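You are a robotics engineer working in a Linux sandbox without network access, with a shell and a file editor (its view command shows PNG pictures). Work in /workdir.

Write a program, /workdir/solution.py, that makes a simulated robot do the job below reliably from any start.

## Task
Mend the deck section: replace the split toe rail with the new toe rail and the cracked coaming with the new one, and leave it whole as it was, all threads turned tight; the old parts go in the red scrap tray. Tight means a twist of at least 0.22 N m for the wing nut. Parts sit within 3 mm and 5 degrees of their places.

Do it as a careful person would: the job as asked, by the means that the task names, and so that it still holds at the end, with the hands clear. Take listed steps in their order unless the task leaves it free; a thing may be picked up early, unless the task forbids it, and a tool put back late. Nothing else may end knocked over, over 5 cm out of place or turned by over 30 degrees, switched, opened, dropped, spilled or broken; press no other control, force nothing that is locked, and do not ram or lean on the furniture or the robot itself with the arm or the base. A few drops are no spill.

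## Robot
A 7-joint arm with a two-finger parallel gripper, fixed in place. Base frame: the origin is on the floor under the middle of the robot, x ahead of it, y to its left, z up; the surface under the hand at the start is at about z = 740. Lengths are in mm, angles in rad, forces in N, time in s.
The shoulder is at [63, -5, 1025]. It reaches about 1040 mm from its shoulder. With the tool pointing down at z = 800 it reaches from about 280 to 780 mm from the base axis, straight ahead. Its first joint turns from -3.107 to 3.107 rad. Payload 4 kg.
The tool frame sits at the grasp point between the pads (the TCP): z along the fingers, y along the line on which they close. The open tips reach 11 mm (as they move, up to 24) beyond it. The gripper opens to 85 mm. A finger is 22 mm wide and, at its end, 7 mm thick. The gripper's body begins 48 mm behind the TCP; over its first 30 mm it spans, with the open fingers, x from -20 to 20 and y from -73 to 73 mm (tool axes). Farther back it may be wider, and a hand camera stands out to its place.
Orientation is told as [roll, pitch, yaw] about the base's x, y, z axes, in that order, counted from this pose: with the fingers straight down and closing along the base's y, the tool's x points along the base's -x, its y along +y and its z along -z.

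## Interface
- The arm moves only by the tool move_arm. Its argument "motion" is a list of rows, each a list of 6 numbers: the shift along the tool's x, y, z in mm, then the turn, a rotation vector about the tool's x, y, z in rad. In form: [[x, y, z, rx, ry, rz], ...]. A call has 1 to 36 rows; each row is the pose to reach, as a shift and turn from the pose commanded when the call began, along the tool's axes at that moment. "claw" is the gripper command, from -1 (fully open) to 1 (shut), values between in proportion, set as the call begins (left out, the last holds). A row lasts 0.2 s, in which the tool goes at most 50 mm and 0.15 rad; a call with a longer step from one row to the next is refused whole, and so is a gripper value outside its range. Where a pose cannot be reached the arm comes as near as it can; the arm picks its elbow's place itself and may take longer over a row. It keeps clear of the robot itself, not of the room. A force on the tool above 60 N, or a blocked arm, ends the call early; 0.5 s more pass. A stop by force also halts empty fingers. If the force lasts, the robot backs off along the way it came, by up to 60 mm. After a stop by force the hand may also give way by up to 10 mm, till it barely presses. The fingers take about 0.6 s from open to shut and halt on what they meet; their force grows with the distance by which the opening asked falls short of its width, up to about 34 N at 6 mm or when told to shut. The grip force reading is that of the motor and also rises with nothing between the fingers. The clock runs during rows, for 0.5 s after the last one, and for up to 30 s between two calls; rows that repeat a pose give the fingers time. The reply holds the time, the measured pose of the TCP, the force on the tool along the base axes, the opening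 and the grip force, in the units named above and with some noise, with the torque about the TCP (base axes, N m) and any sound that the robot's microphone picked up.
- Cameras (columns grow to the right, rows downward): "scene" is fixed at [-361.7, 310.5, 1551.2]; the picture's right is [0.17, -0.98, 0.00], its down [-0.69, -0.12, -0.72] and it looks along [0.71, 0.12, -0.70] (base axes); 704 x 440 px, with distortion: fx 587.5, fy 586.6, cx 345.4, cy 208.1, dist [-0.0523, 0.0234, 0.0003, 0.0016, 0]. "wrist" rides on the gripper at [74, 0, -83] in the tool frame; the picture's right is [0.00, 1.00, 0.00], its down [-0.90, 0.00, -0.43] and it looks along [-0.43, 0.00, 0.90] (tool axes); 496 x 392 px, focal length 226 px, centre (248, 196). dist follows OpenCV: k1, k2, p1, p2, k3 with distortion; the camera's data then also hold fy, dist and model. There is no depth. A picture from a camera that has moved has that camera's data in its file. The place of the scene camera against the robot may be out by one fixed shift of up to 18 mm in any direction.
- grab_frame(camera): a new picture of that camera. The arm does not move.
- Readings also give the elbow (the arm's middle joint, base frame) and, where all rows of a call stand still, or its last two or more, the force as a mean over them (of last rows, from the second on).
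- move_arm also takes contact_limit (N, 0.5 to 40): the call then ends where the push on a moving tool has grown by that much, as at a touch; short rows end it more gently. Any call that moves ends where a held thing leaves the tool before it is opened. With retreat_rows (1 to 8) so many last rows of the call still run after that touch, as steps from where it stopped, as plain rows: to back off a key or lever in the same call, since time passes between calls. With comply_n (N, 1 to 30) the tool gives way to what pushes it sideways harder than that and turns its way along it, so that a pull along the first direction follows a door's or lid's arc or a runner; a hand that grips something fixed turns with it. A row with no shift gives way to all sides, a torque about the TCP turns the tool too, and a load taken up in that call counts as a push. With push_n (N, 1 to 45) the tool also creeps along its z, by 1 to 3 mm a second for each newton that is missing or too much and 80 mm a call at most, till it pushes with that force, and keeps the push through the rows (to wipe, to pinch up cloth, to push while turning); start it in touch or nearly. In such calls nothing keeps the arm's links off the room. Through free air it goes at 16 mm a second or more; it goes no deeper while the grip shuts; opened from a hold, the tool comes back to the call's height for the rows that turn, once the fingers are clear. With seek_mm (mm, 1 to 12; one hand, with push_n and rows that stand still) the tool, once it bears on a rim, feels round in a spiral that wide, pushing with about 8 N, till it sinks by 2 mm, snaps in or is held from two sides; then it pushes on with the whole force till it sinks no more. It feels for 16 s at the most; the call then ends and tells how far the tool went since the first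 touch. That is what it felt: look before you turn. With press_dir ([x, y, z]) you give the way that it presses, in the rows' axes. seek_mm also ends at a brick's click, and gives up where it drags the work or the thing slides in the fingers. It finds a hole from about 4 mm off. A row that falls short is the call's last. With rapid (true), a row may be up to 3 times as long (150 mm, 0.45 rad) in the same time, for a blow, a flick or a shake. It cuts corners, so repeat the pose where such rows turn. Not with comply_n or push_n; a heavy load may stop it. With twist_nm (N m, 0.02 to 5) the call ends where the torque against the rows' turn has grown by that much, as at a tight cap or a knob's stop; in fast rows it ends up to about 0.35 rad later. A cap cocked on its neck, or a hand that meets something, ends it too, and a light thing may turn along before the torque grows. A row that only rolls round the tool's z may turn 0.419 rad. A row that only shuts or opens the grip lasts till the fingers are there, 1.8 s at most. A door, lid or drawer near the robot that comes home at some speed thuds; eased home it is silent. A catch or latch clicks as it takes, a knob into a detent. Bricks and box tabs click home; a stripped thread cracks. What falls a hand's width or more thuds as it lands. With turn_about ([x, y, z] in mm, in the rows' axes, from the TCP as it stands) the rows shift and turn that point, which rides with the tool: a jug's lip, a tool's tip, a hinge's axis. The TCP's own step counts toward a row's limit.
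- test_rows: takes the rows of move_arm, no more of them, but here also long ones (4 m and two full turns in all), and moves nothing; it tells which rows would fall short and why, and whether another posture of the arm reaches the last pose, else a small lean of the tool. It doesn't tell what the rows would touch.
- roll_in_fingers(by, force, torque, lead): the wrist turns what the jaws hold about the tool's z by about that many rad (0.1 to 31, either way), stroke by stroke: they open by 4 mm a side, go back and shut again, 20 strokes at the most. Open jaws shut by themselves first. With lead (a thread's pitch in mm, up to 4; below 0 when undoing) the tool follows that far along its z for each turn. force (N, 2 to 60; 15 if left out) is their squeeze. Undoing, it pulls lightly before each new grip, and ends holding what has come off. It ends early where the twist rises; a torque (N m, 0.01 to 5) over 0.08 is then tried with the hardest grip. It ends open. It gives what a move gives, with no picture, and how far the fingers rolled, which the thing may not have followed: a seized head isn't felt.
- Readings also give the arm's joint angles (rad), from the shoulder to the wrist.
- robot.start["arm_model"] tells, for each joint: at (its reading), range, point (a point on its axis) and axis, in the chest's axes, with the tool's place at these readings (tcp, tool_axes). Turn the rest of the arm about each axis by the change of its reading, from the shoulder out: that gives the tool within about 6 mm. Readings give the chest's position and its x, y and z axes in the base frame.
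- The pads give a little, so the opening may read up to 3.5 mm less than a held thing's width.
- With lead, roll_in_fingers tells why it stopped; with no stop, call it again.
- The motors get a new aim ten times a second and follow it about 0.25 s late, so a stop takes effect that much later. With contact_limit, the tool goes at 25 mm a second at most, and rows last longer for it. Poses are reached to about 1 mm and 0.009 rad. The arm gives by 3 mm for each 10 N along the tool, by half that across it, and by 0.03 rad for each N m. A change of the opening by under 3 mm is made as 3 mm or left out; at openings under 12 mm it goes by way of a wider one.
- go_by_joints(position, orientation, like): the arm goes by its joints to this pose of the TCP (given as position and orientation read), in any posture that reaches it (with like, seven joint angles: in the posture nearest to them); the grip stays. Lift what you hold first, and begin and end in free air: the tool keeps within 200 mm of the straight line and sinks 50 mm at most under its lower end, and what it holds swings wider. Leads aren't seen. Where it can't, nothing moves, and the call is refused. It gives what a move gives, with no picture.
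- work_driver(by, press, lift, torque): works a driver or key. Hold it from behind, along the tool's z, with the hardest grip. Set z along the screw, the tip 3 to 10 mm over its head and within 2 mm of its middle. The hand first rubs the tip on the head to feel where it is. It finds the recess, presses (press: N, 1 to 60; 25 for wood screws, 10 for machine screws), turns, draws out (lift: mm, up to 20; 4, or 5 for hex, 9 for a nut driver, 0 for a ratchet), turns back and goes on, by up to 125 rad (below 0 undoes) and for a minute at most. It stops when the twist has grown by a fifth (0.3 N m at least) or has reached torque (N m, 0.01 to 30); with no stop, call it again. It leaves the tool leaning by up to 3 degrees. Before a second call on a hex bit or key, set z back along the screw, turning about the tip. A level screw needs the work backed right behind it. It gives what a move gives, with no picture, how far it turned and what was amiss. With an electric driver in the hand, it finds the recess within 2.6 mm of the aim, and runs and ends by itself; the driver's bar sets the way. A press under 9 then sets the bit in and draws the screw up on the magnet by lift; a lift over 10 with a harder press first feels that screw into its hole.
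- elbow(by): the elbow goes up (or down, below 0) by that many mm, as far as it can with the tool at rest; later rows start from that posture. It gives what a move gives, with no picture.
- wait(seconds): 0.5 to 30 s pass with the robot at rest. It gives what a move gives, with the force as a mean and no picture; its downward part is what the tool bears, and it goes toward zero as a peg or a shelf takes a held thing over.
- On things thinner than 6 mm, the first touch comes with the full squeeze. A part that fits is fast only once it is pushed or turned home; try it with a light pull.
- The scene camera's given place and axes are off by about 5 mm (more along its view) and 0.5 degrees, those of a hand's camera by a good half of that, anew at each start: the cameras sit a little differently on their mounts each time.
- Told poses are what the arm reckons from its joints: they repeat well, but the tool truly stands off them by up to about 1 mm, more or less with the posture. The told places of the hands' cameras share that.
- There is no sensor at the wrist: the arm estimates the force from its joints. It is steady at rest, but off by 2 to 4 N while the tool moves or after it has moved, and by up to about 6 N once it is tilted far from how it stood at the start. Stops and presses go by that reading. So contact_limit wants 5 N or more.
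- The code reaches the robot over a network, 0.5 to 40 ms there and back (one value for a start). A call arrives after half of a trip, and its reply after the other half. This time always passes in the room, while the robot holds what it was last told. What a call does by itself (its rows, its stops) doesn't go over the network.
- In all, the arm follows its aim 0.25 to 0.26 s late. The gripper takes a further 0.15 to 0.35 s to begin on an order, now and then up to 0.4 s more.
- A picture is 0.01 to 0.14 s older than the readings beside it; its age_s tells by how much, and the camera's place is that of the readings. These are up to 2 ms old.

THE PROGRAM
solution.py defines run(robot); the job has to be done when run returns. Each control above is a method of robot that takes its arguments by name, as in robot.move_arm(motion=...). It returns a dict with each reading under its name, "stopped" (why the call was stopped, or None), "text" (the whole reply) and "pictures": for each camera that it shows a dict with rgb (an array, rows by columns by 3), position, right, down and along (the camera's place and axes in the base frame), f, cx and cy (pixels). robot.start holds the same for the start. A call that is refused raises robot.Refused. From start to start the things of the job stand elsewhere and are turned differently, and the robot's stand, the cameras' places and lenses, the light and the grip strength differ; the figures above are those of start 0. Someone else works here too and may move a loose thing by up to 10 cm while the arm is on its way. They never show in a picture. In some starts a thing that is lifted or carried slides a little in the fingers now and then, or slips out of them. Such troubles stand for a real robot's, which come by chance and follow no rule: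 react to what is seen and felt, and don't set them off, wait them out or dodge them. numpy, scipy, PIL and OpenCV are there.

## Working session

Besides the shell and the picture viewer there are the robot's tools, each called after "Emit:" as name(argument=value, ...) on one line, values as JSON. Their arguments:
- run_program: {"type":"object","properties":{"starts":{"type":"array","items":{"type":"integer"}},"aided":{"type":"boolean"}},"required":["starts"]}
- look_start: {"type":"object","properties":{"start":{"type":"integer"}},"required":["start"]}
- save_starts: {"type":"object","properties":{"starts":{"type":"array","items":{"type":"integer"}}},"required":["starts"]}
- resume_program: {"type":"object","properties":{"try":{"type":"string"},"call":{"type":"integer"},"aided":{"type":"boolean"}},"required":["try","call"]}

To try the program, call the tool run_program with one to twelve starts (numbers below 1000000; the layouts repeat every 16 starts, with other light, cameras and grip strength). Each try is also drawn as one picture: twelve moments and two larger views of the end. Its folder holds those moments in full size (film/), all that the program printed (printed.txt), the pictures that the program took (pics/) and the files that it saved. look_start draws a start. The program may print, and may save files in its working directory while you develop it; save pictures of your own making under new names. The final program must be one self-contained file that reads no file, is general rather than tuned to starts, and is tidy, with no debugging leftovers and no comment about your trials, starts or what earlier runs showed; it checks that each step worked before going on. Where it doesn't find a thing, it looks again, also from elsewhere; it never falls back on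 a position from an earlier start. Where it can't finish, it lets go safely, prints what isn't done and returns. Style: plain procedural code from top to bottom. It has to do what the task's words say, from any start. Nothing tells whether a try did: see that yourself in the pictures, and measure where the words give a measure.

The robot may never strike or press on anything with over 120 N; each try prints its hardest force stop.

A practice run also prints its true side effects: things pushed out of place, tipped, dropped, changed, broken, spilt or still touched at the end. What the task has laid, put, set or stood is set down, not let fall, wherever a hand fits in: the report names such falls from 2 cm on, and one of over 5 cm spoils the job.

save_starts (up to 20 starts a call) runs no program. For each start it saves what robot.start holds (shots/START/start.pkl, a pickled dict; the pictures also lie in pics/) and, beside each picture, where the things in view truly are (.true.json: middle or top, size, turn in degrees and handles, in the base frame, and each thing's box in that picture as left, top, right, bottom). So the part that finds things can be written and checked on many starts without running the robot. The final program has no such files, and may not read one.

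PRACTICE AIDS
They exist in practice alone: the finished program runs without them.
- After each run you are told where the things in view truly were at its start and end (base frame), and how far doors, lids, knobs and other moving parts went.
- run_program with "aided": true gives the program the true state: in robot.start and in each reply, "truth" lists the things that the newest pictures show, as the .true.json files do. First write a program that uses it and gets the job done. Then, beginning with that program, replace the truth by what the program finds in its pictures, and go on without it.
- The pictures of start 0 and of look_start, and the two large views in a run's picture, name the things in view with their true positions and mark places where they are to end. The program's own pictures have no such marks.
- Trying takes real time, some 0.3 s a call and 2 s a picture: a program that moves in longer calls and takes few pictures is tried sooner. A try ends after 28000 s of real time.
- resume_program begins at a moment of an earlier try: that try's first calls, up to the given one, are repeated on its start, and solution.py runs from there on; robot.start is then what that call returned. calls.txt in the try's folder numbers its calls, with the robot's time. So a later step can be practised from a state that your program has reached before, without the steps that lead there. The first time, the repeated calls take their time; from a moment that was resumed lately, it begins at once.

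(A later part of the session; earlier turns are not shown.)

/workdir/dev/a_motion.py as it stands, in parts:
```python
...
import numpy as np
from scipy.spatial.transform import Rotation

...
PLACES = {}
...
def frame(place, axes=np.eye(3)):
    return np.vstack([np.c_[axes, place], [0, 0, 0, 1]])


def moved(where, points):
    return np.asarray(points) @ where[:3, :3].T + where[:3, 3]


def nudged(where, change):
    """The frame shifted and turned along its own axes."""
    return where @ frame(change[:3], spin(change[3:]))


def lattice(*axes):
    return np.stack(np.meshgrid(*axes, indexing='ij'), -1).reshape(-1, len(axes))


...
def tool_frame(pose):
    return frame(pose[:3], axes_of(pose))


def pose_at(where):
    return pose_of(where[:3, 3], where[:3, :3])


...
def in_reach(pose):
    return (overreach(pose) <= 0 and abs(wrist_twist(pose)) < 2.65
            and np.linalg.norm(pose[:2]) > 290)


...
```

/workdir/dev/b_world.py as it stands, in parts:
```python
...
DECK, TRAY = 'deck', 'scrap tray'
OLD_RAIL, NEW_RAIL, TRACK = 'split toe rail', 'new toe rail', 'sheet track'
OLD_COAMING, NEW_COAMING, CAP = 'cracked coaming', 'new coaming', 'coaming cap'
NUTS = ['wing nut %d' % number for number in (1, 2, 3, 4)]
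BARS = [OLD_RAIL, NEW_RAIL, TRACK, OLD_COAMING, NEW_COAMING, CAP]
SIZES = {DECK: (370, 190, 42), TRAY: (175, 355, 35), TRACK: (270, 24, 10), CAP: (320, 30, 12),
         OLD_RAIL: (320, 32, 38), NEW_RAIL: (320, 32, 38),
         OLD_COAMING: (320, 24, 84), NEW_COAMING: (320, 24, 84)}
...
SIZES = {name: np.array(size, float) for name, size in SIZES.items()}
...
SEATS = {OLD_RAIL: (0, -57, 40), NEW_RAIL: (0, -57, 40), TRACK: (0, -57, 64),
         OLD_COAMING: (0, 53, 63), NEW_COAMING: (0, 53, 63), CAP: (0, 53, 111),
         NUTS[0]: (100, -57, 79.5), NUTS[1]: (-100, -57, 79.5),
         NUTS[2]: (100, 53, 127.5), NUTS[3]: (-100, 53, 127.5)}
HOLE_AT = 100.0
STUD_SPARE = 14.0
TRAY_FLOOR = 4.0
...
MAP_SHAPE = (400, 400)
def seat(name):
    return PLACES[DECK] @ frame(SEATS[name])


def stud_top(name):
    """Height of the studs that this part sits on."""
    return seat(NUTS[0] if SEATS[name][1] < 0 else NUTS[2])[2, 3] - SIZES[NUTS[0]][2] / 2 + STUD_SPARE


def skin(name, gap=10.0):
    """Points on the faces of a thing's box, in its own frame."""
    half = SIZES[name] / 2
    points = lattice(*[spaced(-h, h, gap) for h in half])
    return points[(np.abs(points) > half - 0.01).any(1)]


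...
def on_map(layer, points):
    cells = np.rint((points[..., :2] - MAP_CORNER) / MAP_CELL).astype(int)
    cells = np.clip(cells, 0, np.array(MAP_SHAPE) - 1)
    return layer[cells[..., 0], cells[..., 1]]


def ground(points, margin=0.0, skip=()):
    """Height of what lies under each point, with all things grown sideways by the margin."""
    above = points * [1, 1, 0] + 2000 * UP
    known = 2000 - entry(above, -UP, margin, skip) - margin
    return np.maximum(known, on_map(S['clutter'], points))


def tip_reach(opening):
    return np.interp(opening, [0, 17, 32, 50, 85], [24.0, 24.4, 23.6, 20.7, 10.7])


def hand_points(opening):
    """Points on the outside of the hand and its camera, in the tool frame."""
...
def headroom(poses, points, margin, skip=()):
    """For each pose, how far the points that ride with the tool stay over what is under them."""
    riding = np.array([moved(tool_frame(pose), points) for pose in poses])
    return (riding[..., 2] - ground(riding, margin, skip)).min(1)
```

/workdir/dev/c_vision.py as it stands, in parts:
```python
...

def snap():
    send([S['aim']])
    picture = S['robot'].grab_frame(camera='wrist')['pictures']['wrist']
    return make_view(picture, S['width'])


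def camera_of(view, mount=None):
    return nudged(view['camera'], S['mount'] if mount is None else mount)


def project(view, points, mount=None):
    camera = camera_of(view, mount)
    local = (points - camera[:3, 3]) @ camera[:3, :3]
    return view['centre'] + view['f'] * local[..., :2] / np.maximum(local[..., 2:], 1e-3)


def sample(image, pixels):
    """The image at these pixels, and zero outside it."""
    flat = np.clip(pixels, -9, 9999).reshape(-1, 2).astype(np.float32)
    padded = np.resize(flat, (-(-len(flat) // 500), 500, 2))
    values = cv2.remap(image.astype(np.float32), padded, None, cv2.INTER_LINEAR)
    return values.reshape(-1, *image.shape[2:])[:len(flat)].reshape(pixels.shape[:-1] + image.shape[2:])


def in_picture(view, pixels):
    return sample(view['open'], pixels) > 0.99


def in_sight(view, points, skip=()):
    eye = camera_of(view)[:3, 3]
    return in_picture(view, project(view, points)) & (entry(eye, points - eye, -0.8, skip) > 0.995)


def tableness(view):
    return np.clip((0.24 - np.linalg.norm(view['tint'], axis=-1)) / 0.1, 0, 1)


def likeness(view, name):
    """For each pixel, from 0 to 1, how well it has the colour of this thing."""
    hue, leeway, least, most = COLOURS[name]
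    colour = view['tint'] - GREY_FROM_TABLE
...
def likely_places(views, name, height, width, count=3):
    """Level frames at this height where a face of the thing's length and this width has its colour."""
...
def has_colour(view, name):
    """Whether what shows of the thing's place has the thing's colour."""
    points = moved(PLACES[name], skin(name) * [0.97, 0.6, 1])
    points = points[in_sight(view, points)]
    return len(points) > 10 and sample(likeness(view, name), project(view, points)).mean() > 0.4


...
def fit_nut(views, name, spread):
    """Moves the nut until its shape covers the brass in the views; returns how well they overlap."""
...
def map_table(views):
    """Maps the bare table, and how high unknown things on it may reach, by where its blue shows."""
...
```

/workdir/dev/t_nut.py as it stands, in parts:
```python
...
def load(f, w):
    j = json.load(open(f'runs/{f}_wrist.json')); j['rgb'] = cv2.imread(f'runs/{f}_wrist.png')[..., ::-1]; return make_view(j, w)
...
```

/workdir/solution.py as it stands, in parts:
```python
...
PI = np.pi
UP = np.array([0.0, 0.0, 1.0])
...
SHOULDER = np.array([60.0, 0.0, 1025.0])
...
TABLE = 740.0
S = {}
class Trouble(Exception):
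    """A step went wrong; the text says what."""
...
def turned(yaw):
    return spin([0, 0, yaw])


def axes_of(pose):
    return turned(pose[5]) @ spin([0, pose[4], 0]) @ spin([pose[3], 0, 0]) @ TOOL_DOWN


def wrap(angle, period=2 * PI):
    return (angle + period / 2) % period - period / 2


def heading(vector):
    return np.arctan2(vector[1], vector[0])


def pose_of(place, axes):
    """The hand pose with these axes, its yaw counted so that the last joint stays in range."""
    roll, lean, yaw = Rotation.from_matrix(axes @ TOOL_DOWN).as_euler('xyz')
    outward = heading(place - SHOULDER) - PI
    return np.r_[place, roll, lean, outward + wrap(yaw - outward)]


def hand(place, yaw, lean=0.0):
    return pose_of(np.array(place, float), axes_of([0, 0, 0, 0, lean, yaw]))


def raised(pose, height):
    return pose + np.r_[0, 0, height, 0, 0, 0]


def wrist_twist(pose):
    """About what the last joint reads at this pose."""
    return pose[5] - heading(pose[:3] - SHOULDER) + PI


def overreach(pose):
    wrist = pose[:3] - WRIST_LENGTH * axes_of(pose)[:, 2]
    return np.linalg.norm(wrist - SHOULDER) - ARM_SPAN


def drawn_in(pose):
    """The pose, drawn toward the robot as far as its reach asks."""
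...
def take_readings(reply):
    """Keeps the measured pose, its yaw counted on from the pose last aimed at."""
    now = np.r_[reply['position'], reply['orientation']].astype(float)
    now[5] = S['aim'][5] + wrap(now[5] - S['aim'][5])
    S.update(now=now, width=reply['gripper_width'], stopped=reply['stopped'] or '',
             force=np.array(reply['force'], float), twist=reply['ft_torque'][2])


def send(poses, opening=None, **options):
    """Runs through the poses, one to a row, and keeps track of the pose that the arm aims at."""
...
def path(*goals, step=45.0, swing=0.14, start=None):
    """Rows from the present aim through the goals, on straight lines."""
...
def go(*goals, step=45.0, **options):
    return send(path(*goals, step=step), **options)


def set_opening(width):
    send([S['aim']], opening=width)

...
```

View /tmp/m.png

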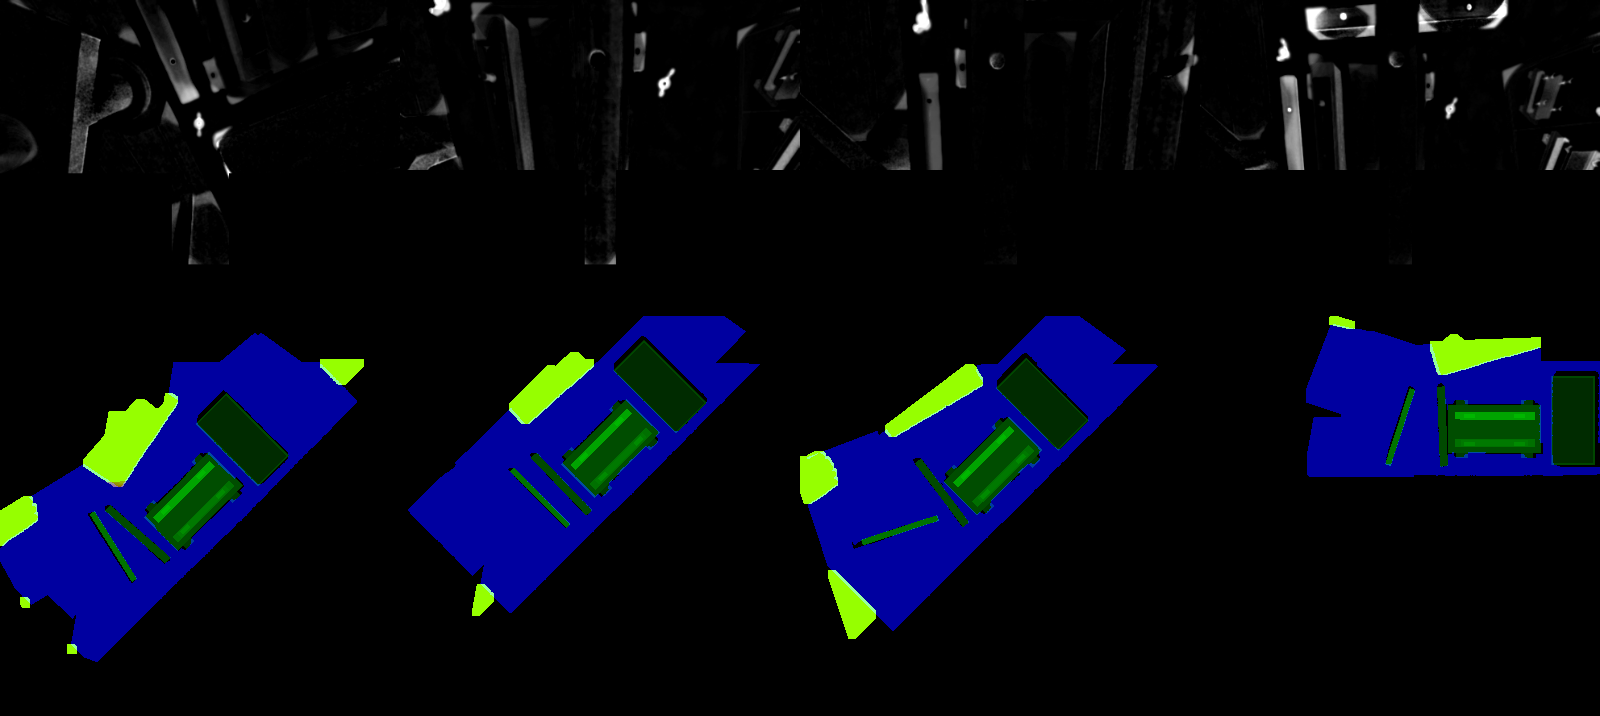

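```bash
cd /workdir && sed -i 's/^MAP_CORNER = .*/MAP_CORNER = np.array([-520.0, -700.0])/; s/^MAP_SHAPE = .*/MAP_SHAPE = (400, 470)/' dev/b_world.py && cat > dev/d_find.py <<'EOF'


# ---------------------------------------------------------------- getting about

def riding_points():
    """The hand and what it holds, as points in the tool frame."""
    points = hand_points(S['width'])
    if S['held']:
        points = np.vstack([points, moved(np.linalg.inv(S['grasp']), skin(S['held'], 14))])
    return points


def cleared(poses, margin):
    """The poses, raised over what lies under them and drawn into the arm's reach."""
    poses, points = np.array(poses), riding_points()
    for _ in range(3):
        poses[:, 2] += np.maximum(0, margin - headroom(poses, points, margin, [S['held']]))
        if all(overreach(pose) <= 0 for pose in poses):
            break
        poses = np.array([drawn_in(pose) for pose in poses])
    return poses


def travel(goal, margin=12.0):
    """Goes to the pose through free air, over whatever is in the way and no higher than that needs."""
    start, best = S['aim'], None
    inward = np.r_[SHOULDER[:2] - (start + goal)[:2] / 2, 0, 0, 0, 0]
    for pull, share in itertools.product((0, 90), (0.5, 0, 1)):
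        via = (start + goal) / 2 + pull * inward / np.linalg.norm(inward)
        via[5] = start[5] + share * (goal[5] - start[5])
        poses = cleared([start] + path(via, goal, step=22, swing=0.11), margin)
        heights = np.minimum(np.maximum.accumulate(poses[:, 2]), np.maximum.accumulate(poses[::-1, 2])[::-1])
        poses[:, 2] = np.maximum.reduce([heights, np.r_[heights[1:], 0], np.r_[0, heights[:-1]]])
        poses = [drawn_in(pose) for pose in poses]
        cost = len(poses) + max(pose[2] for pose in poses) / 8
        if best is None or cost < best[0]:
            best = cost, poses
        if heights.max() < max(start[2], goal[2], TABLE + 200) + 30:
            break
    poses = best[1] if S['held'] else best[1][:-1:2] + best[1][-1:]
    if not go(*poses, goal, step=30 if S['held'] else 48):
        raise Trouble('the arm was stopped on its way: ' + S['stopped'])
    S['aim'] = S['aim'] + 0.3 * (S['now'] - S['aim'])


def look_from(pose):
    travel(cleared([pose], 25)[0], 20)
    return snap()


def high_pose(azimuth, lean):
    return hand(SHOULDER + [470 * np.cos(azimuth), 470 * np.sin(azimuth), 95], azimuth - PI, lean)


def pose_over(place, yaw, height, lean=0.4):
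    """A pose over the place with the camera along this line, to the side that the wrist likes best."""
    return min((hand(place + height * UP, yaw + flip, lean) for flip in (0, PI)),
               key=lambda pose: abs(wrist_twist(pose)) + abs(pose[5] - S['aim'][5]) / 3)


def straighten_arm():
    """Brings the arm to its plain posture, elbow up and the last joint in the middle of its range."""
    for azimuth in (np.clip(heading(S['now'][:3] - SHOULDER), -0.1, 1.3), 0.9, 0.5, 0.1):
        pose = high_pose(azimuth, 0.3)
        try:
            reply = S['robot'].go_by_joints(position=list(pose[:3]), orientation=[0, pose[4], wrap(pose[5])],
                                            like=[azimuth, 0.2, 0, 1.3, 0, 1.3, 0])
        except S['robot'].Refused:
            continue
        S['aim'] = pose
        take_readings(reply)
        return
    go(high_pose(0.6, 0.3))


# ---------------------------------------------------------------- finding things

LEVEL = np.array([15, 15, 0, 0, 0, 0.1])
DECK_PARTS = [OLD_RAIL, TRACK, OLD_COAMING, CAP]


def lying_places(views, name):
    """Where the thing may stand on the table, by its colour."""
    height = SIZES[name][2]
    return [place @ frame(-height / 2 * UP)
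            for place in likely_places(views, name, TABLE + height, SIZES[name][1])]


def recognise(view, name):
    """Whether the view shows the thing near its last known place, which is then put right."""
    last = PLACES[name]
    if name in NUTS:
        if fit_nut([view], name, [5, 5, 0, 0, 0, 0.3]) > 0.55:
            return True
    else:
        if fit([view], [name], LEVEL) > 0.55 and has_colour(view, name):
            return True
        for place in lying_places([view], name):
            PLACES[name] = place
            if (np.linalg.norm(place[:2, 3] - last[:2, 3]) < 150
                    and fit([view], [name], LEVEL) > 0.65 and has_colour(view, name)):
                return True
    PLACES[name] = last
    return False


def look_at(name):
    where = PLACES[name]
    height = 60 if name in NUTS else 230 if name == TRAY else 180 + SIZES[name][2] / 2
    return look_from(pose_over(where[:3, 3], heading(where[:, 1 if name == TRAY else 0]), height))


def search(name, views):
    """Looks closely at each place where these views may show the thing, until it is found."""
    for place in lying_places(views, name):
        PLACES[name] = place
        if recognise(look_at(name), name) or recognise(look_at(name), name):
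            return True
    PLACES.pop(name, None)
    return False


def sweeps():
    """Gives ever more views of the table from high up."""
    views = []
    for lean, azimuths in ((0.3, (1.4, 0.65, -0.1)), (0.65, (-0.7, 0.1, 0.9, 1.7)), (0.1, (1.9, 1.0, 0.3, -0.6))):
        views = views + [look_from(high_pose(azimuth, lean)) for azimuth in azimuths]
        yield views


def locate(name):
    """Finds the thing anew, where it was last known or elsewhere."""
    if name in PLACES and recognise(look_at(name), name):
        return
    if not any(search(name, views) for views in sweeps()):
        raise Trouble('the %s was not found' % name)


def set_deck(where):
    PLACES[DECK] = where
    PLACES.update({name: seat(name) for name in DECK_PARTS + NUTS})


def find_deck(views):
    """Finds the deck by its yellow cap, and from close views of it also how the camera truly sits."""
    for place in likely_places(views, CAP, TABLE + 138, SIZES[CAP][1]):
        fits = []
        for flip in (0, PI):
            set_deck(nudged(place, [0, 0, -SIZES[CAP][2] / 2, 0, 0, flip]) @ frame(-np.array(SEATS[CAP])))
            fits.append((fit(views, [DECK] + DECK_PARTS, LEVEL, reaches=(8, 6, 4, 3)), flip, PLACES[DECK]))
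        set_deck(max(fits)[2])
        close = [look_from(pose_at(PLACES[DECK] @ tool_frame(np.array(pose))))
                 for pose in ([60, -57, 180, 0, 0, PI], [0, 0, 240, 0, 0, -PI / 2],
                              [0, -57, 220, 0, 0.35, -PI / 2], [-60, -57, 180, 0, 0, 0])]
        for depth in (0, -8, 8):
            S['mount'] = np.r_[0, 0, depth, 0, 0, 0.0]
            set_deck(max(fits)[2])
            if fit(close, [DECK] + DECK_PARTS, LEVEL, np.r_[3, 3, 7, [0.006] * 3], (10, 8, 6, 4, 3, 2, 2)) > 0.7:
                set_deck(PLACES[DECK])
                return close
    S['mount'] = np.zeros(6)
    PLACES.clear()
    return []


def survey():
    """Finds the deck, the tray and the new parts, and maps the rest of the table."""
    straighten_arm()
    for views in sweeps():
        for name in (TRAY, NEW_RAIL, NEW_COAMING):
            for place in lying_places(views, name)[:1]:
                PLACES[name] = place
        close = find_deck(views)
        if close:
            break
    else:
        raise Trouble('the deck was not found')
    map_table(views + close)
    for name in (TRAY, NEW_RAIL, NEW_COAMING):
        locate(name)
        close.append(snap())
    map_table(views + close)
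EOF
cat > dev/e_handle.py <<'EOF'


# ---------------------------------------------------------------- picking up and setting down

NUT_GRIP = 16.0
CAMERA_IN_TOOL = np.array([75.0, 0.0, -85.0])


def grasps(name):
    """The ways to grip an upright thing from above: a cost and the tool's frame in the thing's frame."""
    if name in NUTS:
        return [(0, tool_frame(np.array([0, 0, NUT_GRIP, 0, 0, side]))) for side in (0, PI)]
    _, width, height = SIZES[name]
    found = []
    for side, shift, lean in itertools.product((0, PI), (0, 10, 20, 35, 50, -10, -20, -35, -50),
                                               (0, 0.15, 0.3, 0.45)):
        lowest = 1.5 - height / 2 + tip_reach(width) * np.cos(lean) + 11 * np.sin(lean)
        grasp = tool_frame(np.array([-shift * np.cos(side), 0, max(height / 2 - 3, lowest), 0, lean, side]))
        hole = moved(np.linalg.inv(grasp), [-HOLE_AT * np.cos(side), 0, height / 2]) - CAMERA_IN_TOOL
        hidden = hole[0] > 0.08 * hole[2]
        found.append(((shift / 20) ** 2 + 3 * hidden + (lean / (0.2 if height < 20 else 0.5)) ** 2, grasp))
    return found


def hand_fits(pose, name, opening, lift):
    """Whether the hand can reach the pose from above, and open and shut there."""
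    if not (in_reach(pose) and in_reach(raised(pose, lift))):
        return False
    width = SIZES[name][1]
    points = np.vstack([hand_points(opening), hand_points(width)])
    return headroom([pose], points, 2.5, [name])[0] > 0.5


def plan_grasp(name, targets, lift):
    """The best grip that suits both where the thing is and one of the targets, with that target."""
    width, options = SIZES[name][1], []
    for rank, target in enumerate(targets):
        for cost, grasp in grasps(name):
            here, there = pose_at(PLACES[name] @ grasp), pose_at(target @ grasp)
            if in_reach(here) and in_reach(raised(there, lift)):
                turn = abs(there[5] - here[5]) + 0.5 * (abs(wrist_twist(here)) + abs(wrist_twist(there)))
                for spare in (24, 16, 9):
                    options.append((cost + 0.5 * turn + 0.02 * rank + 40 / spare, len(options),
                                    grasp, target, width + spare, here, there))
    for _, _, grasp, target, opening, here, there in sorted(options)[:400]:
        if hand_fits(here, name, opening, 30) and hand_fits(there, name, opening, lift):
            return grasp, target, opening
    return None


def both_ways(targets):
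    return [nudged(target, [0, 0, 0, 0, 0, flip]) for target in targets for flip in (0, PI)]


def lower(depth, limit, step=2.0):
    """Goes down until the hand feels a push; returns how far short of the depth it ended."""
    goal = raised(S['aim'], -depth)
    go(goal, step=step, contact_limit=limit)
    return S['now'][2] - goal[2]


def pick_up(name, targets, lift=20.0):
    """Grips the thing so that it can go to one of the targets, and returns that target."""
    plan = plan_grasp(name, targets, lift)
    if plan is None:
        raise Trouble('no grip on the %s suits both its place and its goal' % name)
    grasp, target, opening = plan
    set_opening(opening)
    planned = PLACES[name]
    clear = SIZES[name][2] / 2 - grasp[2, 3] + tip_reach(opening) + 16
    travel(raised(pose_at(planned @ grasp), clear), 8)
    if not recognise(snap(), name) or np.abs(PLACES[name] - planned).max() > 6:
        raise Trouble('the %s is not where it was' % name)
    pose = pose_at(PLACES[name] @ grasp)
    go(raised(pose, clear - 6))
    if not go(pose, step=5, contact_limit=12) and S['now'][2] > pose[2] + 2.5:
        raise Trouble('the fingers struck something at the %s' % name)
    set_opening(0)
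    if abs(S['width'] - SIZES[name][1] + 0.5) > 2.5:
        raise Trouble('the fingers did not close on the %s' % name)
    offset = np.linalg.inv(PLACES[name] @ grasp) @ tool_frame(S['now'])
    S.update(held=name, opening=opening, grasp=grasp @ frame(offset[:3, 3] * [1, 0, 1]))
    return target


def check_in_hand():
    """Looks how the held bar sits between the fingers, where it may have slid or tipped."""
    name = S['held']
    view, before = snap(), PLACES[name]
    for shift in (0, -12, 12):
        PLACES[name] = nudged(before, [shift, 0, 0, 0, 0, 0])
        if fit([view], [name], [6, 1, 6, 0, 0.06, 0.01], reaches=(16, 10, 6, 3, 2)) > 0.55:
            slide = np.linalg.inv(before) @ PLACES[name]
            tip = Rotation.from_matrix(slide[:3, :3]).as_rotvec()[1]
            tip = tip if abs(tip) > 0.018 else 0.0
            before = nudged(before, [slide[0, 3], 0, slide[2, 3], 0, tip, 0])
            break
    PLACES[name] = before
    S['grasp'] = np.linalg.inv(before) @ tool_frame(S['now'])


def carry_to(target, height):
    """Brings the held thing to this height over the target."""
    travel(raised(pose_at(target @ S['grasp']), height))
    if S['held'] in BARS:
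        check_in_hand()
        go(raised(pose_at(target @ S['grasp']), height))


def let_go():
    """Opens the fingers and lifts them clear of what they held."""
    name, S['held'] = S['held'], None
    set_opening(S['opening'])
    top = moved(PLACES[name], skin(name))[:, 2].max()
    go(raised(S['aim'], max(10, top + tip_reach(S['opening']) + 14 - S['aim'][2])))


def set_down(target):
    """Puts the held thing down at the target and lets go once it stands."""
    name = S['held']
    carry_to(target, 20)
    for _ in range(2):
        short = lower(S['now'][2] - pose_at(target @ S['grasp'])[2] + 8, 8, step=3)
        if short < 13:
            break
    if short > (26 if name in NUTS else 16):
        go(raised(S['aim'], 15))
        raise Trouble('something is in the way under the %s' % name)
    let_go()
    PLACES[name] = target


def free_spots(name, near, count=12):
    """Places on the bare table where the thing can wait, the nearest to this point first."""
    deck, margin = PLACES[DECK], 22 if name in NUTS else 10
    base = skin(name, 20)
    base = base[base[:, 2] < 0.01 - SIZES[name][2] / 2]
    height = TABLE + SIZES[name][2] / 2 - deck[2, 3]
    offsets = lattice(np.arange(-500, 501, 10), np.arange(-200, 301, 6), [height])
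    places = moved(deck, offsets)
    feet = places[:, None] + base @ deck[:3, :3].T
    bare = on_map(S['bare'], feet).min(1) > margin
    edge = on_map(S['table edge'], feet).min(1)
    cost = np.linalg.norm(places - near, axis=1) + 2 * np.maximum(0, 50 - edge)
    spots = []
    for index in sorted(np.flatnonzero(bare), key=cost.__getitem__):
        spot = frame(places[index], deck[:3, :3])
        poses = [pose_at(spot @ grasp) for _, grasp in sorted(grasps(name), key=lambda pair: pair[0])[:2]]
        if (any(in_reach(raised(pose, 60)) for pose in poses)
                and ground(feet[index], margin, [name]).max() <= TABLE
                and all(hand_fits(pose, name, SIZES[name][1] + 28, 0) for pose in poses if in_reach(pose))):
            spots.append(spot)
            if len(spots) == count:
                break
    return spots


def park(near):
    """Sets what the hand holds down on a free spot of the table."""
    name = S['held']
    options = [(abs(pose_at(spot @ S['grasp'])[5] - S['aim'][5]) + 0.1 * (rank // 2), rank, spot)
               for rank, spot in enumerate(both_ways(free_spots(name, near, 30)))]
    for _, _, spot in sorted(options):
        if hand_fits(pose_at(spot @ S['grasp']), name, S['opening'], 20):
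            return set_down(spot)
    raise Trouble('there is no free spot for the %s' % name)


def tray_spots(name):
    """Places in the tray where the part can stand."""
    tray, spots = PLACES[TRAY], []
    for across in (36, -36, 46, -46, 20, -20, 0, 60, -60):
        height = TRAY_FLOOR + (SIZES[name][2] - SIZES[TRAY][2]) / 2
        spot = nudged(tray, [across, 0, height, 0, 0, PI / 2])
        if ground(moved(spot, skin(name)), 6, [name]).max() < TABLE + TRAY_FLOOR + 1:
            spots.append(spot)
    return both_ways(sorted(spots[:2], key=lambda spot: np.linalg.norm(spot[:2, 3] - PLACES[DECK][:2, 3]))
                     + spots[2:])


def feel_for_holes():
    """Feels round on top of the studs until the held thing sinks onto them."""
    down = axes_of(S['aim']).T @ -UP
    reply = S['robot'].move_arm(motion=[[0.0] * 6] * 2, push_n=10, seek_mm=5, press_dir=[float(x) for x in down])
    take_readings(reply)
    S['aim'] = S['now'].copy()


def onto_studs(target):
    """Lowers the held bar over both its studs, down to its seat, and lets go."""
    name = S['held']
    over = stud_top(name) - (target[2, 3] - SIZES[name][2] / 2)

    def height():
        return PLACES[name][2, 3] - target[2, 3]

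    for _ in range(3):
        carry_to(target, over + 14)
        lower(height() - over + 9, 14)
        if height() > over - 5:
            feel_for_holes()
        if height() < over - 5:
            for _ in range(3):
                if height() > 2.5:
                    lower(height() + 5, 14, step=5)
            if height() < 4:
                let_go()
                PLACES[name] = target
                return
        go(raised(S['aim'], over + 14 - height()), step=20)
    raise Trouble('the %s does not go over its studs' % name)


# ---------------------------------------------------------------- the wing nuts

PITCH = 1.25
THREAD = 8.0
TIGHT = 0.6
TURNING_GAP = 50.0


def stroke_ends(nut, height, yaw):
    """The two hand poses, half a turn apart, between which this nut is worked: the lesser yaw first."""
    pose = hand(seat(nut)[:3, 3] + (NUT_GRIP + height) * UP, yaw)
    if wrist_twist(pose) > 0:
        pose[5] -= PI
    return pose, pose + np.r_[0, 0, 0, 0, 0, PI]


def turn_to(pose, swing=0.4, **options):
    return send(path(pose, swing=swing), **options)


def grip_nut(nut):
    set_opening(0)
    if not 12.5 < S['width'] < 19:
        raise Trouble('the fingers did not close on the %s' % nut)


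def comes_loose():
    """Pulls lightly at the gripped nut, and tells whether it follows."""
    pose, before = S['aim'], S['now'][2]
    go(raised(pose, 2.5))
    if S['now'][2] - before > 1.4:
        return True
    go(pose)
    return False


def align_deck(nut, touches):
    """Sets the deck's frame by where the jaws, which centre themselves on a nut, have felt its stud."""
    across = np.array([axes_of(pose)[:2, 1] for pose in touches])
    along = (across * np.array(touches)[:, :2]).sum(1)
    S['felt'][nut] = np.linalg.lstsq(across, along, rcond=None)[0]
    pair = [other for other in S['felt'] if SEATS[other][1] == SEATS[nut][1]]
    deck, felt = PLACES[DECK].copy(), np.array([S['felt'][other] for other in pair])
    if len(pair) == 2:
        deck[:3, :3] = turned(heading((felt[0] - felt[1]) * SEATS[pair[0]][0]))
    deck[:2, 3] += (felt - moved(deck, [SEATS[other] for other in pair])[:, :2]).mean(0)
    if np.abs(deck - PLACES[DECK]).max() < 4:
        PLACES[DECK] = deck


def unscrew(nut):
    """Undoes the nut by half turns, and lifts it off its stud."""
    yaw, touches = heading(PLACES[nut][:, 0]), []
    risen = PLACES[nut][2, 3] - seat(nut)[2, 3]
    set_opening(TURNING_GAP)
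    travel(raised(stroke_ends(nut, risen, yaw)[0], 30), 8)
    if lower(30, 12, step=5) > 3:
        raise Trouble('the fingers struck something at the %s' % nut)
    for stroke in range(26):
        grip_nut(nut)
        start = stroke_ends(nut, risen, yaw)[0]
        risen = min(risen + PITCH / 2, THREAD)
        end = stroke_ends(nut, risen, yaw)[1]
        if stroke in (1, 2):
            touches.append(S['now'])
            turn_to((start + end) / 2)
            touches.append(S['now'])
        turn_to(end)
        PLACES[nut] = frame(seat(nut)[:3, 3] + risen * UP, turned(yaw))
        if stroke == 2:
            align_deck(nut, touches + [S['now']])
        if risen > THREAD - 1.5 and comes_loose():
            S.update(held=nut, opening=44.0, grasp=tool_frame(np.array([0, 0, NUT_GRIP, 0, 0, 0])))
            S['screwed'].discard(nut)
            go(raised(S['aim'], 20), step=10)
            return
        set_opening(TURNING_GAP)
        turn_to(stroke_ends(nut, risen, yaw)[0])
    raise Trouble('the %s does not come off' % nut)


def start_thread(nut, target):
    """Sets the held nut on its stud and gives it a half turn; it then has to hold against a pull."""
    def height():
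        return PLACES[nut][2, 3] - target[2, 3]

    for _ in range(3):
        carry_to(target, STUD_SPARE + 16)
        if S['width'] < 12.5:
            break
        lower(height() - THREAD + 5, 8, step=1.5)
        if height() > THREAD + 2.5:
            feel_for_holes()
        if height() < THREAD + 2.5:
            pose = S['aim'].copy()
            pose[5] -= PI
            turn_to(raised(pose, -PITCH / 2))
            if not comes_loose():
                S['held'] = None
                S['screwed'].add(nut)
                return
        go(raised(S['aim'], 25), step=10)
    raise Trouble('the %s does not take the thread' % nut)


def tighten(nut):
    """Runs the nut, which the hand is at, down by half turns until it is tight."""
    yaw, height = heading(PLACES[DECK][:, 0]), THREAD - PITCH / 2
    for _ in range(22):
        set_opening(TURNING_GAP)
        turn_to(stroke_ends(nut, height, yaw)[1])
        grip_nut(nut)
        height = max(height - PITCH / 2, 0)
        end = stroke_ends(nut, height, yaw)[0]
        while not turn_to(end, swing=0.1 if height < 1.5 else 0.3, twist_nm=TIGHT):
            further = S['aim'] - np.r_[0, 0, 0, 0, 0, 0.45]
            if not turn_to(further, swing=0.07, twist_nm=TIGHT - 0.1):
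                PLACES[nut] = frame(seat(nut)[:3, 3], turned(S['aim'][5]))
                set_opening(TURNING_GAP)
                go(raised(S['aim'], 35))
                if height > 2.5:
                    raise Trouble('the %s binds before it is down' % nut)
                return
    raise Trouble('the %s does not get tight' % nut)
EOF
cat > dev/f_job.py <<'EOF'


# ---------------------------------------------------------------- the job

def take_off_nut(nut):
    if nut in S['screwed']:
        unscrew(nut)
        park(seat(nut)[:3, 3])
    locate(nut)


def take_off_strip(name):
    locate(name)
    if PLACES[name][2, 3] > TABLE + 20:
        set_down(pick_up(name, free_spots(name, seat(name)[:3, 3], 4) and
                         both_ways(free_spots(name, seat(name)[:3, 3], 4))))


def scrap(name):
    locate(TRAY)
    locate(name)
    set_down(pick_up(name, tray_spots(name)))


def fit_bar(name):
    locate(name)
    lift = stud_top(name) - seat(name)[2, 3] + SIZES[name][2] / 2 + 16
    onto_studs(pick_up(name, both_ways([seat(name)]), lift))


def fit_nut_on(nut):
    locate(nut)
    start = stroke_ends(nut, 0, heading(PLACES[DECK][:, 0]))[1]
    targets = [frame(seat(nut)[:3, 3], turned(start[5] + flip)) for flip in (0, PI)]
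    pick_up(nut, targets, 35)
    start_thread(nut, tool_frame(start) @ np.linalg.inv(tool_frame(np.r_[0, 0, NUT_GRIP, 0, 0, pose_at(S['grasp'])[5]])))
    tighten(nut)


def back_off():
    """Frees the hand after a step went wrong; what it still holds is set down first."""
    if S['held']:
        park(S['aim'][:3])
    set_opening(TURNING_GAP)
    go(drawn_in(raised(S['aim'], 50)))


def steps():
    for old, new, strip, nuts in ((OLD_RAIL, NEW_RAIL, TRACK, NUTS[:2]), (OLD_COAMING, NEW_COAMING, CAP, NUTS[2:])):
        yield from [(take_off_nut, nut) for nut in nuts]
        yield from [(take_off_strip, strip), (scrap, old), (fit_bar, new), (fit_bar, strip)]
        yield from [(fit_nut_on, nut) for nut in nuts]


def do_step(step, name):
    for attempt in range(4):
        try:
            return step(name)
        except Trouble as trouble:
            print(trouble)
            back_off()
    raise Trouble('gave up')


def begin(robot):
    start = robot.start
    PLACES.clear()
    S.clear()
    S.update(robot=robot, held=None, screwed=set(NUTS), felt={}, mount=np.zeros(6),
             clutter=np.full(MAP_SHAPE, TABLE),
             aim=pose_of(np.array(start['position'], float), axes_of([0, 0, 0, *start['orientation']])))
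    take_readings(start)


def run(robot):
    begin(robot)
    survey()
    for step, name in steps():
        do_step(step, name)
    travel(high_pose(0.6, 0.3))
EOF
cat > dev/harness.py <<'EOF'

import pickle, time, traceback, functools, os
np.set_printoptions(precision=1, suppress=True, linewidth=220)
DEV = dict(calls=0, truth={}, depth=0, t=0, views=[])
def log(*a):
    if 'f' not in DEV: DEV['f'] = open('log.txt', 'w')
    print(f"{DEV['calls']:4d} {DEV['t']:6.0f} " + ' ' * DEV['depth'], *a, file=DEV['f'], flush=True)
class Spy:
    def __init__(self, robot): self.r = robot; self.start = robot.start; self.Refused = robot.Refused
    def __getattr__(self, k):
        def call(**kw):
            DEV['calls'] += 1
            r = getattr(self.r, k)(**kw); DEV['t'] = r.get('t', 0); DEV['reply'] = r
            if 'truth' in r: DEV['truth'] = r['truth']
            if k == 'grab_frame': DEV['pic'] = r['pictures']['wrist']
            extra = [l for l in r['text'].split('\n') if any(w in l for w in ('sound', 'short', 'thud', 'crack', 'click'))]
            if r['stopped'] and 'as much' not in r['stopped'] or extra: log('!', k, (r['stopped'] or '')[:70], r['position'], 'w', r['gripper_width'], [e[:110] for e in extra])
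            return r
        return call
def truth_error(name):
    if name not in PLACES: return 'gone'
    key = 'wing nut' if name in NUTS else 'red scrap tray' if name == TRAY else name
    ts = [t for t in DEV['truth'] if t['name'] == key and 'centre' in t]
    F = PLACES[name]
    own = np.linalg.inv(PLACES[DECK]) @ F if DECK in PLACES else F
    s = f"at {own[:3,3]} yaw {np.degrees(heading(own[:,0])):.0f} up {F[2,2]:.2f}"
    if not ts: return s
    t = min(ts, key=lambda t: np.linalg.norm(F[:3,3] - t['centre']))
    return s + f" err {F[:3,:3].T @ (F[:3,3] - t['centre'])} {np.degrees(wrap(heading(F[:,0]) - np.radians(t['yaw']), PI)):.1f} tilt {t['tilt']}"
def traced(fn, show=None, enter=False):
    f = globals()[fn]
    @functools.wraps(f)
    def g(*a, **k):
        names = [x for x in a if isinstance(x, str)] + [x[0] for x in a if isinstance(x, list) and x and isinstance(x[0], str)] or [S.get('held')]
        if enter: log('>', fn, names[0])
        DEV['depth'] += enter; t0 = time.process_time()
        try: r = f(*a, **k)
        except Trouble as e: log('TROUBLE', fn, e); raise
        finally: DEV['depth'] -= enter
        if show: log(fn, names[0], show(r, names[0]), f'[{time.process_time() - t0:.1f}s]' if time.process_time() - t0 > 3 else '')
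        return r
    globals()[fn] = g
_make_view = make_view
def make_view(picture, opening):
    DEV['views'].append(dict(call=DEV['calls'], pic=picture, width=opening, truth=DEV['truth'], places=dict(PLACES), mount=S['mount'], tint=S.get('table tint'), held=S.get('held')))
    return _make_view(picture, opening)
for fn in ('fit', 'fit_nut'): traced(fn, lambda r, n: f"q {r:.2f} {truth_error(n)}")
traced('plan_grasp', lambda r, n: r and f"shift {r[0][:3,3]} lean {pose_at(r[0])[4]:.2f} open {r[2]} twist {wrist_twist(pose_at(PLACES[n] @ r[0])):.1f} {wrist_twist(pose_at(r[1] @ r[0])):.1f}")
traced('lower', lambda r, n: f"short {r:.1f} w {S['width']} {'touch' if S['stopped'] else ''} " + (truth_error(n) if n else ''))
traced('feel_for_holes', lambda r, n: truth_error(n))
traced('align_deck', lambda r, n: f"{S['felt'][n]} {PLACES[DECK][:2,3]} {np.degrees(heading(PLACES[DECK][:,0])):.2f}")
traced('tighten', lambda r, n: truth_error(n))
traced('free_spots', lambda r, n: f"{len(r)} {r and (np.linalg.inv(PLACES[DECK]) @ r[0])[:2,3]}")
traced('find_deck', lambda r, n: f"{S['mount'][:3]} {np.degrees(S['mount'][3:])} {truth_error(CAP)}")
for fn in TRACE: traced(fn, enter=True)
_do_step = do_step
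def do_step(step, name):
    DEV['step'] = DEV.get('step', -1) + 1
    if DEV['step'] < DEV.get('skip', 0): return
    if DEV['step'] >= STOP_AT: raise SystemExit
    pickle.dump((DEV['calls'], {k: v for k, v in S.items() if k != 'robot'}, dict(PLACES)), open(f"step{DEV['step']:02d}.pkl", 'wb'))
    log('=== STEP', DEV['step'], step.__name__, name)
    return _do_step(step, name)
_run, _begin = run, begin
def run(robot):
    global survey, begin
    if RESUME:
        DEV['calls'], s, p = pickle.load(open(f'/workdir/runs/{RESUME[0]}/step{RESUME[1]:02d}.pkl', 'rb')); DEV['skip'] = RESUME[1]
        def begin(r): _begin(r); S.update(s); PLACES.update(p)
        def survey(): pass
    try: _run(Spy(robot))
    except SystemExit: pass
    except Exception: log(traceback.format_exc()); print('CRASH', traceback.format_exc()[-300:])
    finally:
        if KEEP: pickle.dump(DEV['views'], open('views.pkl', 'wb'))
EOF
cat > dev/build.py <<'EOF'
"""build.py [final] [resume=RUN:STEP] [stop=N] [extra=file]"""
import sys, glob, pickle
o = dict(a.split('=') if '=' in a else (a, 1) for a in sys.argv[1:])
src = ''.join(open(f).read() for f in sorted(glob.glob('/workdir/dev/[a-h]_*.py')))
if 'final' not in o:
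    r = o.get('resume'); r = r and (r.split(':')[0], int(r.split(':')[1]))
    if r: print('call', pickle.load(open(f'/workdir/runs/{r[0]}/step{r[1]:02d}.pkl', 'rb'))[0])
    src += f"\nRESUME = {r!r}\nSTOP_AT = {o.get('stop', 99)}\nKEEP = True\nTRACE = ['pick_up', 'onto_studs', 'start_thread', 'set_down', 'back_off', 'search']\n" + open('/workdir/dev/harness.py').read()
    if 'extra' in o: src += open(o['extra']).read()
open('/workdir/solution.py', 'w').write(src)
compile(src, 'solution.py', 'exec')
EOF
python dev/build.py && python -m pyflakes solution.py 2>/dev/null | head; df -h /workdir | tail -1
```

```text
/dev/vda        252G  1.7G   80G   3% /
```

```bash
cd /workdir && cat > dev/ed.py <<'EOF'
import re, glob
def put(text):
    """Replaces each top-level function of this text in the file that has it; new ones go before the next known one."""
    parts = re.split(r'\n\n\n(?=def )', text.strip('\n'))
    pending = ''
    for p in parts:
        name = re.match(r'def (\w+)', p).group(1)
        for f in sorted(glob.glob('/workdir/dev/[a-h]_*.py')):
            s = open(f).read()
            m = re.search(r'^def %s\(.*?(?=\n\n\n|\n*\Z)' % name, s, flags=re.S | re.M)
            if m:
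                open(f, 'w').write(s[:m.start()] + pending + p + s[m.end():]); pending = ''; break
        else: pending += p + '\n\n\n'
    assert not pending, pending[:60]
def sub(old, new):
    hits = [(f, open(f).read()) for f in glob.glob('/workdir/dev/[a-h]_*.py')]
    assert sum(s.count(old) for f, s in hits) == 1, (sum(s.count(old) for f, s in hits), old)
    for f, s in hits:
        if old in s: open(f, 'w').write(s.replace(old, new))
def drop(name):
    for f in glob.glob('/workdir/dev/[a-h]_*.py'):
        s = open(f).read(); open(f, 'w').write(re.sub(r'^def %s\(.*?\n\n\n' % name, '', s, count=1, flags=re.S | re.M))
EOF
cat > /tmp/e.py <<'EOF'
import sys; sys.path.insert(0, '/workdir/dev')
from ed import *
put('''
def snap():
    send([S['aim']])
    picture = S['robot'].grab_frame(camera='wrist')['pictures']['wrist']
    S['view'] = make_view(picture, S['width'])
    return S['view']


def travel(goal, margin=12.0):
    """Goes to the pose through free air, over whatever is in the way and no higher than that needs."""
    start, best = S['aim'], None
    stride = 1 if S['held'] else 2
    inward = np.r_[SHOULDER[:2] - (start + goal)[:2] / 2, 0, 0, 0, 0]
    for pull, share in itertools.product((0, 90), (0.5, 0, 1)):
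        via = (start + goal) / 2 + pull * inward / np.linalg.norm(inward)
        via[5] = start[5] + share * (goal[5] - start[5])
        poses = cleared([start] + path(via, goal, step=23, swing=0.14 / stride), margin)
        heights = np.minimum(np.maximum.accumulate(poses[:, 2]), np.maximum.accumulate(poses[::-1, 2])[::-1])
        poses[:, 2] = maximum_filter1d(heights, 2 * stride + 1)
        cost = len(poses) + heights.max() / 8
        if best is None or cost < best[0]:
            best = cost, [drawn_in(pose) for pose in [*poses[:-1:stride], poses[-1]]]
        if heights.max() < max(start[2], goal[2], TABLE + 200) + 30:
            break
    if not go(*best[1], goal, step=30 if S['held'] else 48):
        raise Trouble('the arm was stopped on its way: ' + S['stopped'])
    S['aim'] = S['aim'] + 0.3 * (S['now'] - S['aim'])


def recognise(view, name):
    """Whether the view shows the thing near its last known place, which is then put right."""
    last = PLACES[name]
    if name in NUTS:
        if fit_nut([view], name, [5, 5, 0, 0, 0, 0.3]) > 0.55:
            return True
    else:
        if fit([view], [name], LEVEL) > 0.55 and has_colour(view, name):
            return True
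        for place in lying_places([view], name):
            PLACES[name] = place if place[:, 0] @ last[:, 0] > 0 else nudged(place, [0, 0, 0, 0, 0, PI])
            if (np.linalg.norm(place[:2, 3] - last[:2, 3]) < 150
                    and fit([view], [name], LEVEL) > 0.65 and has_colour(view, name)):
                return True
    PLACES[name] = last
    return False


def lift_needed(name, where):
    """How far the thing has to rise from there to be clear of its neighbours."""
    points = moved(where, skin(name, 14))
    return max(20, (ground(points, 12, [name]) - points[:, 2]).max() + 14)


def hand_fits(pose, name, opening):
    """Whether the hand can reach the pose from above, and open and shut there."""
    points = np.vstack([hand_points(opening), hand_points(SIZES[name][1])])
    return in_reach(pose) and headroom([pose], points, 2.5, [name])[0] > 0.5


def plan_grasp(name, targets):
    """The best grip that suits both where the thing is and one of the targets, with that target."""
    options, lift = [], lift_needed(name, PLACES[name])
    for rank, target in enumerate(targets):
        drop = lift_needed(name, target)
        for cost, grasp in grasps(name):
            here, there = pose_at(PLACES[name] @ grasp), pose_at(target @ grasp)
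            if in_reach(raised(here, lift)) and in_reach(raised(there, drop)):
                turn = abs(there[5] - here[5]) + 0.5 * (abs(wrist_twist(here)) + abs(wrist_twist(there)))
                for spare in (24, 16, 9):
                    options.append((cost + 0.5 * turn + 0.05 * rank + 40 / spare, len(options),
                                    grasp, target, SIZES[name][1] + spare, here, there))
    for _, _, grasp, target, opening, here, there in sorted(options)[:1500]:
        if hand_fits(here, name, opening) and hand_fits(there, name, opening):
            return grasp, target, opening
    return None


def carry_to(target):
    """Brings the held thing over the target, clear of all that stands there."""
    name = S['held']
    height = lift_needed(name, target)
    travel(raised(pose_at(target @ S['grasp']), height))
    if name in BARS:
        check_in_hand()
        go(raised(pose_at(target @ S['grasp']), height))


def set_down(target):
    """Puts the held thing down at the target and lets go once it stands."""
    name = S['held']
    carry_to(target)
    for _ in range(2):
        short = lower(S['now'][2] - pose_at(target @ S['grasp'])[2] + 8, 8, step=3)
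        if short < 13:
            break
    if short > (26 if name in NUTS else 16):
        go(raised(S['aim'], 15))
        raise Trouble('something is in the way under the %s' % name)
    let_go()
    PLACES[name] = target


def free_spots(name, near, count, kept=None):
    """Places on the bare table where the thing can wait, the nearest to this point first."""
    deck, margin = PLACES[DECK], 18 if name in NUTS else 10
    base = skin(name, 20)
    base = base[base[:, 2] < 0.01 - SIZES[name][2] / 2]
    height = TABLE + SIZES[name][2] / 2 - deck[2, 3]
    places = moved(deck, lattice(np.arange(-500, 501, 10), np.arange(-200, 301, 6), [height]))
    feet = places[:, None] + base @ deck[:3, :3].T
    free = on_map(S['bare'], feet).min(1) > margin
    if kept is not None:
        free &= (np.abs(moved(np.linalg.inv(kept), places))[:, :2] > [200, 60]).any(1)
    edge = on_map(S['table edge'], feet).min(1)
    cost = np.linalg.norm(places - near, axis=1) + 2 * np.maximum(0, 45 - edge)
    plain = [grasp for _, grasp in sorted(grasps(name), key=lambda pair: pair[0])[:2]]
    spots = []
    for index in sorted(np.flatnonzero(free), key=cost.__getitem__):
        spot = frame(places[index], deck[:3, :3])
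        poses = [pose for pose in (pose_at(spot @ grasp) for grasp in plain) if in_reach(raised(pose, 70))]
        if (poses and ground(feet[index], margin, [name]).max() <= TABLE
                and all(hand_fits(pose, name, SIZES[name][1] + 28) for pose in poses)):
            spots.append(spot)
            if len(spots) == count:
                break
    return spots


def park(near, kept=None):
    """Sets what the hand holds down on a free spot of the table."""
    name = S['held']
    options = [(abs(pose_at(spot @ S['grasp'])[5] - S['aim'][5]) + 0.1 * (rank // 2), rank, spot)
               for rank, spot in enumerate(both_ways(free_spots(name, near, 30, kept)))]
    for _, _, spot in sorted(options):
        if hand_fits(pose_at(spot @ S['grasp']), name, S['opening']):
            return set_down(spot)
    raise Trouble('there is no free spot for the %s' % name)


def start_thread(nut, target):
    """Sets the held nut on its stud and gives it a half turn; it then has to hold against a pull."""
    def height():
        return PLACES[nut][2, 3] - target[2, 3]

    for _ in range(3):
        carry_to(target)
        if S['width'] < 12.5:
            break
        lower(height() - THREAD + 5, 8, step=1.5)
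        if height() > THREAD + 3:
            feel_for_holes()
        turn_to(S['aim'] - np.r_[0, 0, PITCH / 2, 0, 0, PI])
        if not comes_loose():
            S['held'] = None
            S['screwed'].add(nut)
            return
        go(raised(S['aim'], 25), step=10)
    raise Trouble('the %s does not take the thread' % nut)


def take_off_nut(nut):
    if nut in S['screwed']:
        strip = TRACK if nut in NUTS[:2] else CAP
        kept = free_spots(strip, seat(strip)[:3, 3], 1)
        unscrew(nut)
        park(seat(nut)[:3, 3], *kept)
    locate(nut)


def take_off_strip(name):
    locate(name)
    if PLACES[name][2, 3] > TABLE + 20:
        set_down(pick_up(name, both_ways(free_spots(name, seat(name)[:3, 3], 4))))


def scrap(name):
    locate(TRAY)
    locate(name)
    target = pick_up(name, tray_spots(name))
    within = np.linalg.inv(PLACES[TRAY]) @ target
    carry_to(target)
    if not recognise(S['view'], TRAY):
        locate(TRAY)
    set_down(PLACES[TRAY] @ within)
    locate(name)


def fit_bar(name):
    locate(name)
    onto_studs(pick_up(name, both_ways([seat(name)])))


def fit_nut_on(nut):
    locate(nut)
    targets = both_ways([seat(nut)])
    pick_up(nut, targets)
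    start_thread(nut, max(targets, key=lambda target: pose_at(target @ S['grasp'])[5]))
    tighten(nut)
''')
sub("def pick_up(name, targets, lift=20.0):", "def pick_up(name, targets):")
sub("plan_grasp(name, targets, lift)", "plan_grasp(name, targets)")
sub("carry_to(target, over + 14)", "carry_to(target)")
sub("close.append(snap())", "close.append(S['view'])")
sub("from scipy.spatial", "from scipy.ndimage import maximum_filter1d\nfrom scipy.spatial")
EOF
python /tmp/e.py && sed -i "s/if k != 'robot'}/if k not in ('robot', 'view')}/" dev/harness.py && python dev/build.py
```

```text
(no output)
```

Emit:
run_program(starts=[0], aided=true)

```text
start 0: the program ran to its end; ended at 421 s after 265 calls; force stops 0; side effects: none; picture: runs/014_start0/film.png
truly, at the start (base frame, mm): new toe rail middle [205.0, 627.0, 759.0], turned 49.0 degrees; sheet track middle [295.0, 366.0, 825.0], turned -45.0 degrees; new coaming middle [156.0, 725.0, 782.0], turned 32.0 degrees; coaming cap middle [373.0, 443.0, 872.0], turned -45.0 degrees; wing nut middle [224.0, 436.0, 840.0], turned -45.0 degrees; wing nut middle [366.0, 295.0, 840.0], turned -45.0 degrees; wing nut middle [302.0, 514.0, 888.0], turned -45.0 degrees; wing nut middle [443.0, 373.0, 888.0], turned -45.0 degrees; split toe rail middle [295.0, 366.0, 801.0], turned -45.0 degrees; cracked coaming middle [373.0, 443.0, 824.0], turned -45.0 degrees; red scrap tray top [583.0, 209.0, 744.0], turned -45.0 degrees; red scrap tray middle [583.0, 209.0, 757.0], turned -45.0 degrees
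truly, at the end (base frame, mm): new toe rail middle [294.0, 366.0, 801.0], turned 135.0 degrees; sheet track middle [226.0, 309.0, 745.0], turned -45.0 degrees; new coaming middle [156.0, 725.0, 782.0], turned 32.0 degrees; coaming cap middle [373.0, 443.0, 872.0], turned -45.0 degrees; wing nut middle [88.0, 454.0, 751.0], turned 113.0 degrees; wing nut middle [302.0, 514.0, 888.0], turned -45.0 degrees; wing nut middle [443.0, 373.0, 888.0], turned -45.0 degrees; split toe rail middle [559.0, 233.0, 763.0], turned -135.0 degrees; cracked coaming middle [373.0, 443.0, 824.0], turned -45.0 degrees; red scrap tray middle [583.0, 209.0, 757.0], turned -45.0 degrees
the sheet track is not where it was
the sheet track is not where it was
the sheet track is not where it was
the sheet track is not where it was
CRASH (robot))
         ~~~~^^^^^^^^^^^^
  File "solution.py", line 1182, in run
    do_step(step, name)
    ~~~~~~~^^^^^^^^^^^^
  File "solution.py", line 1251, in do_step
    return _do_step(step, name)
  File "solution.py", line 1165, in do_step
    raise Trouble('gave up')
<run_path>.Trouble: gave up
```

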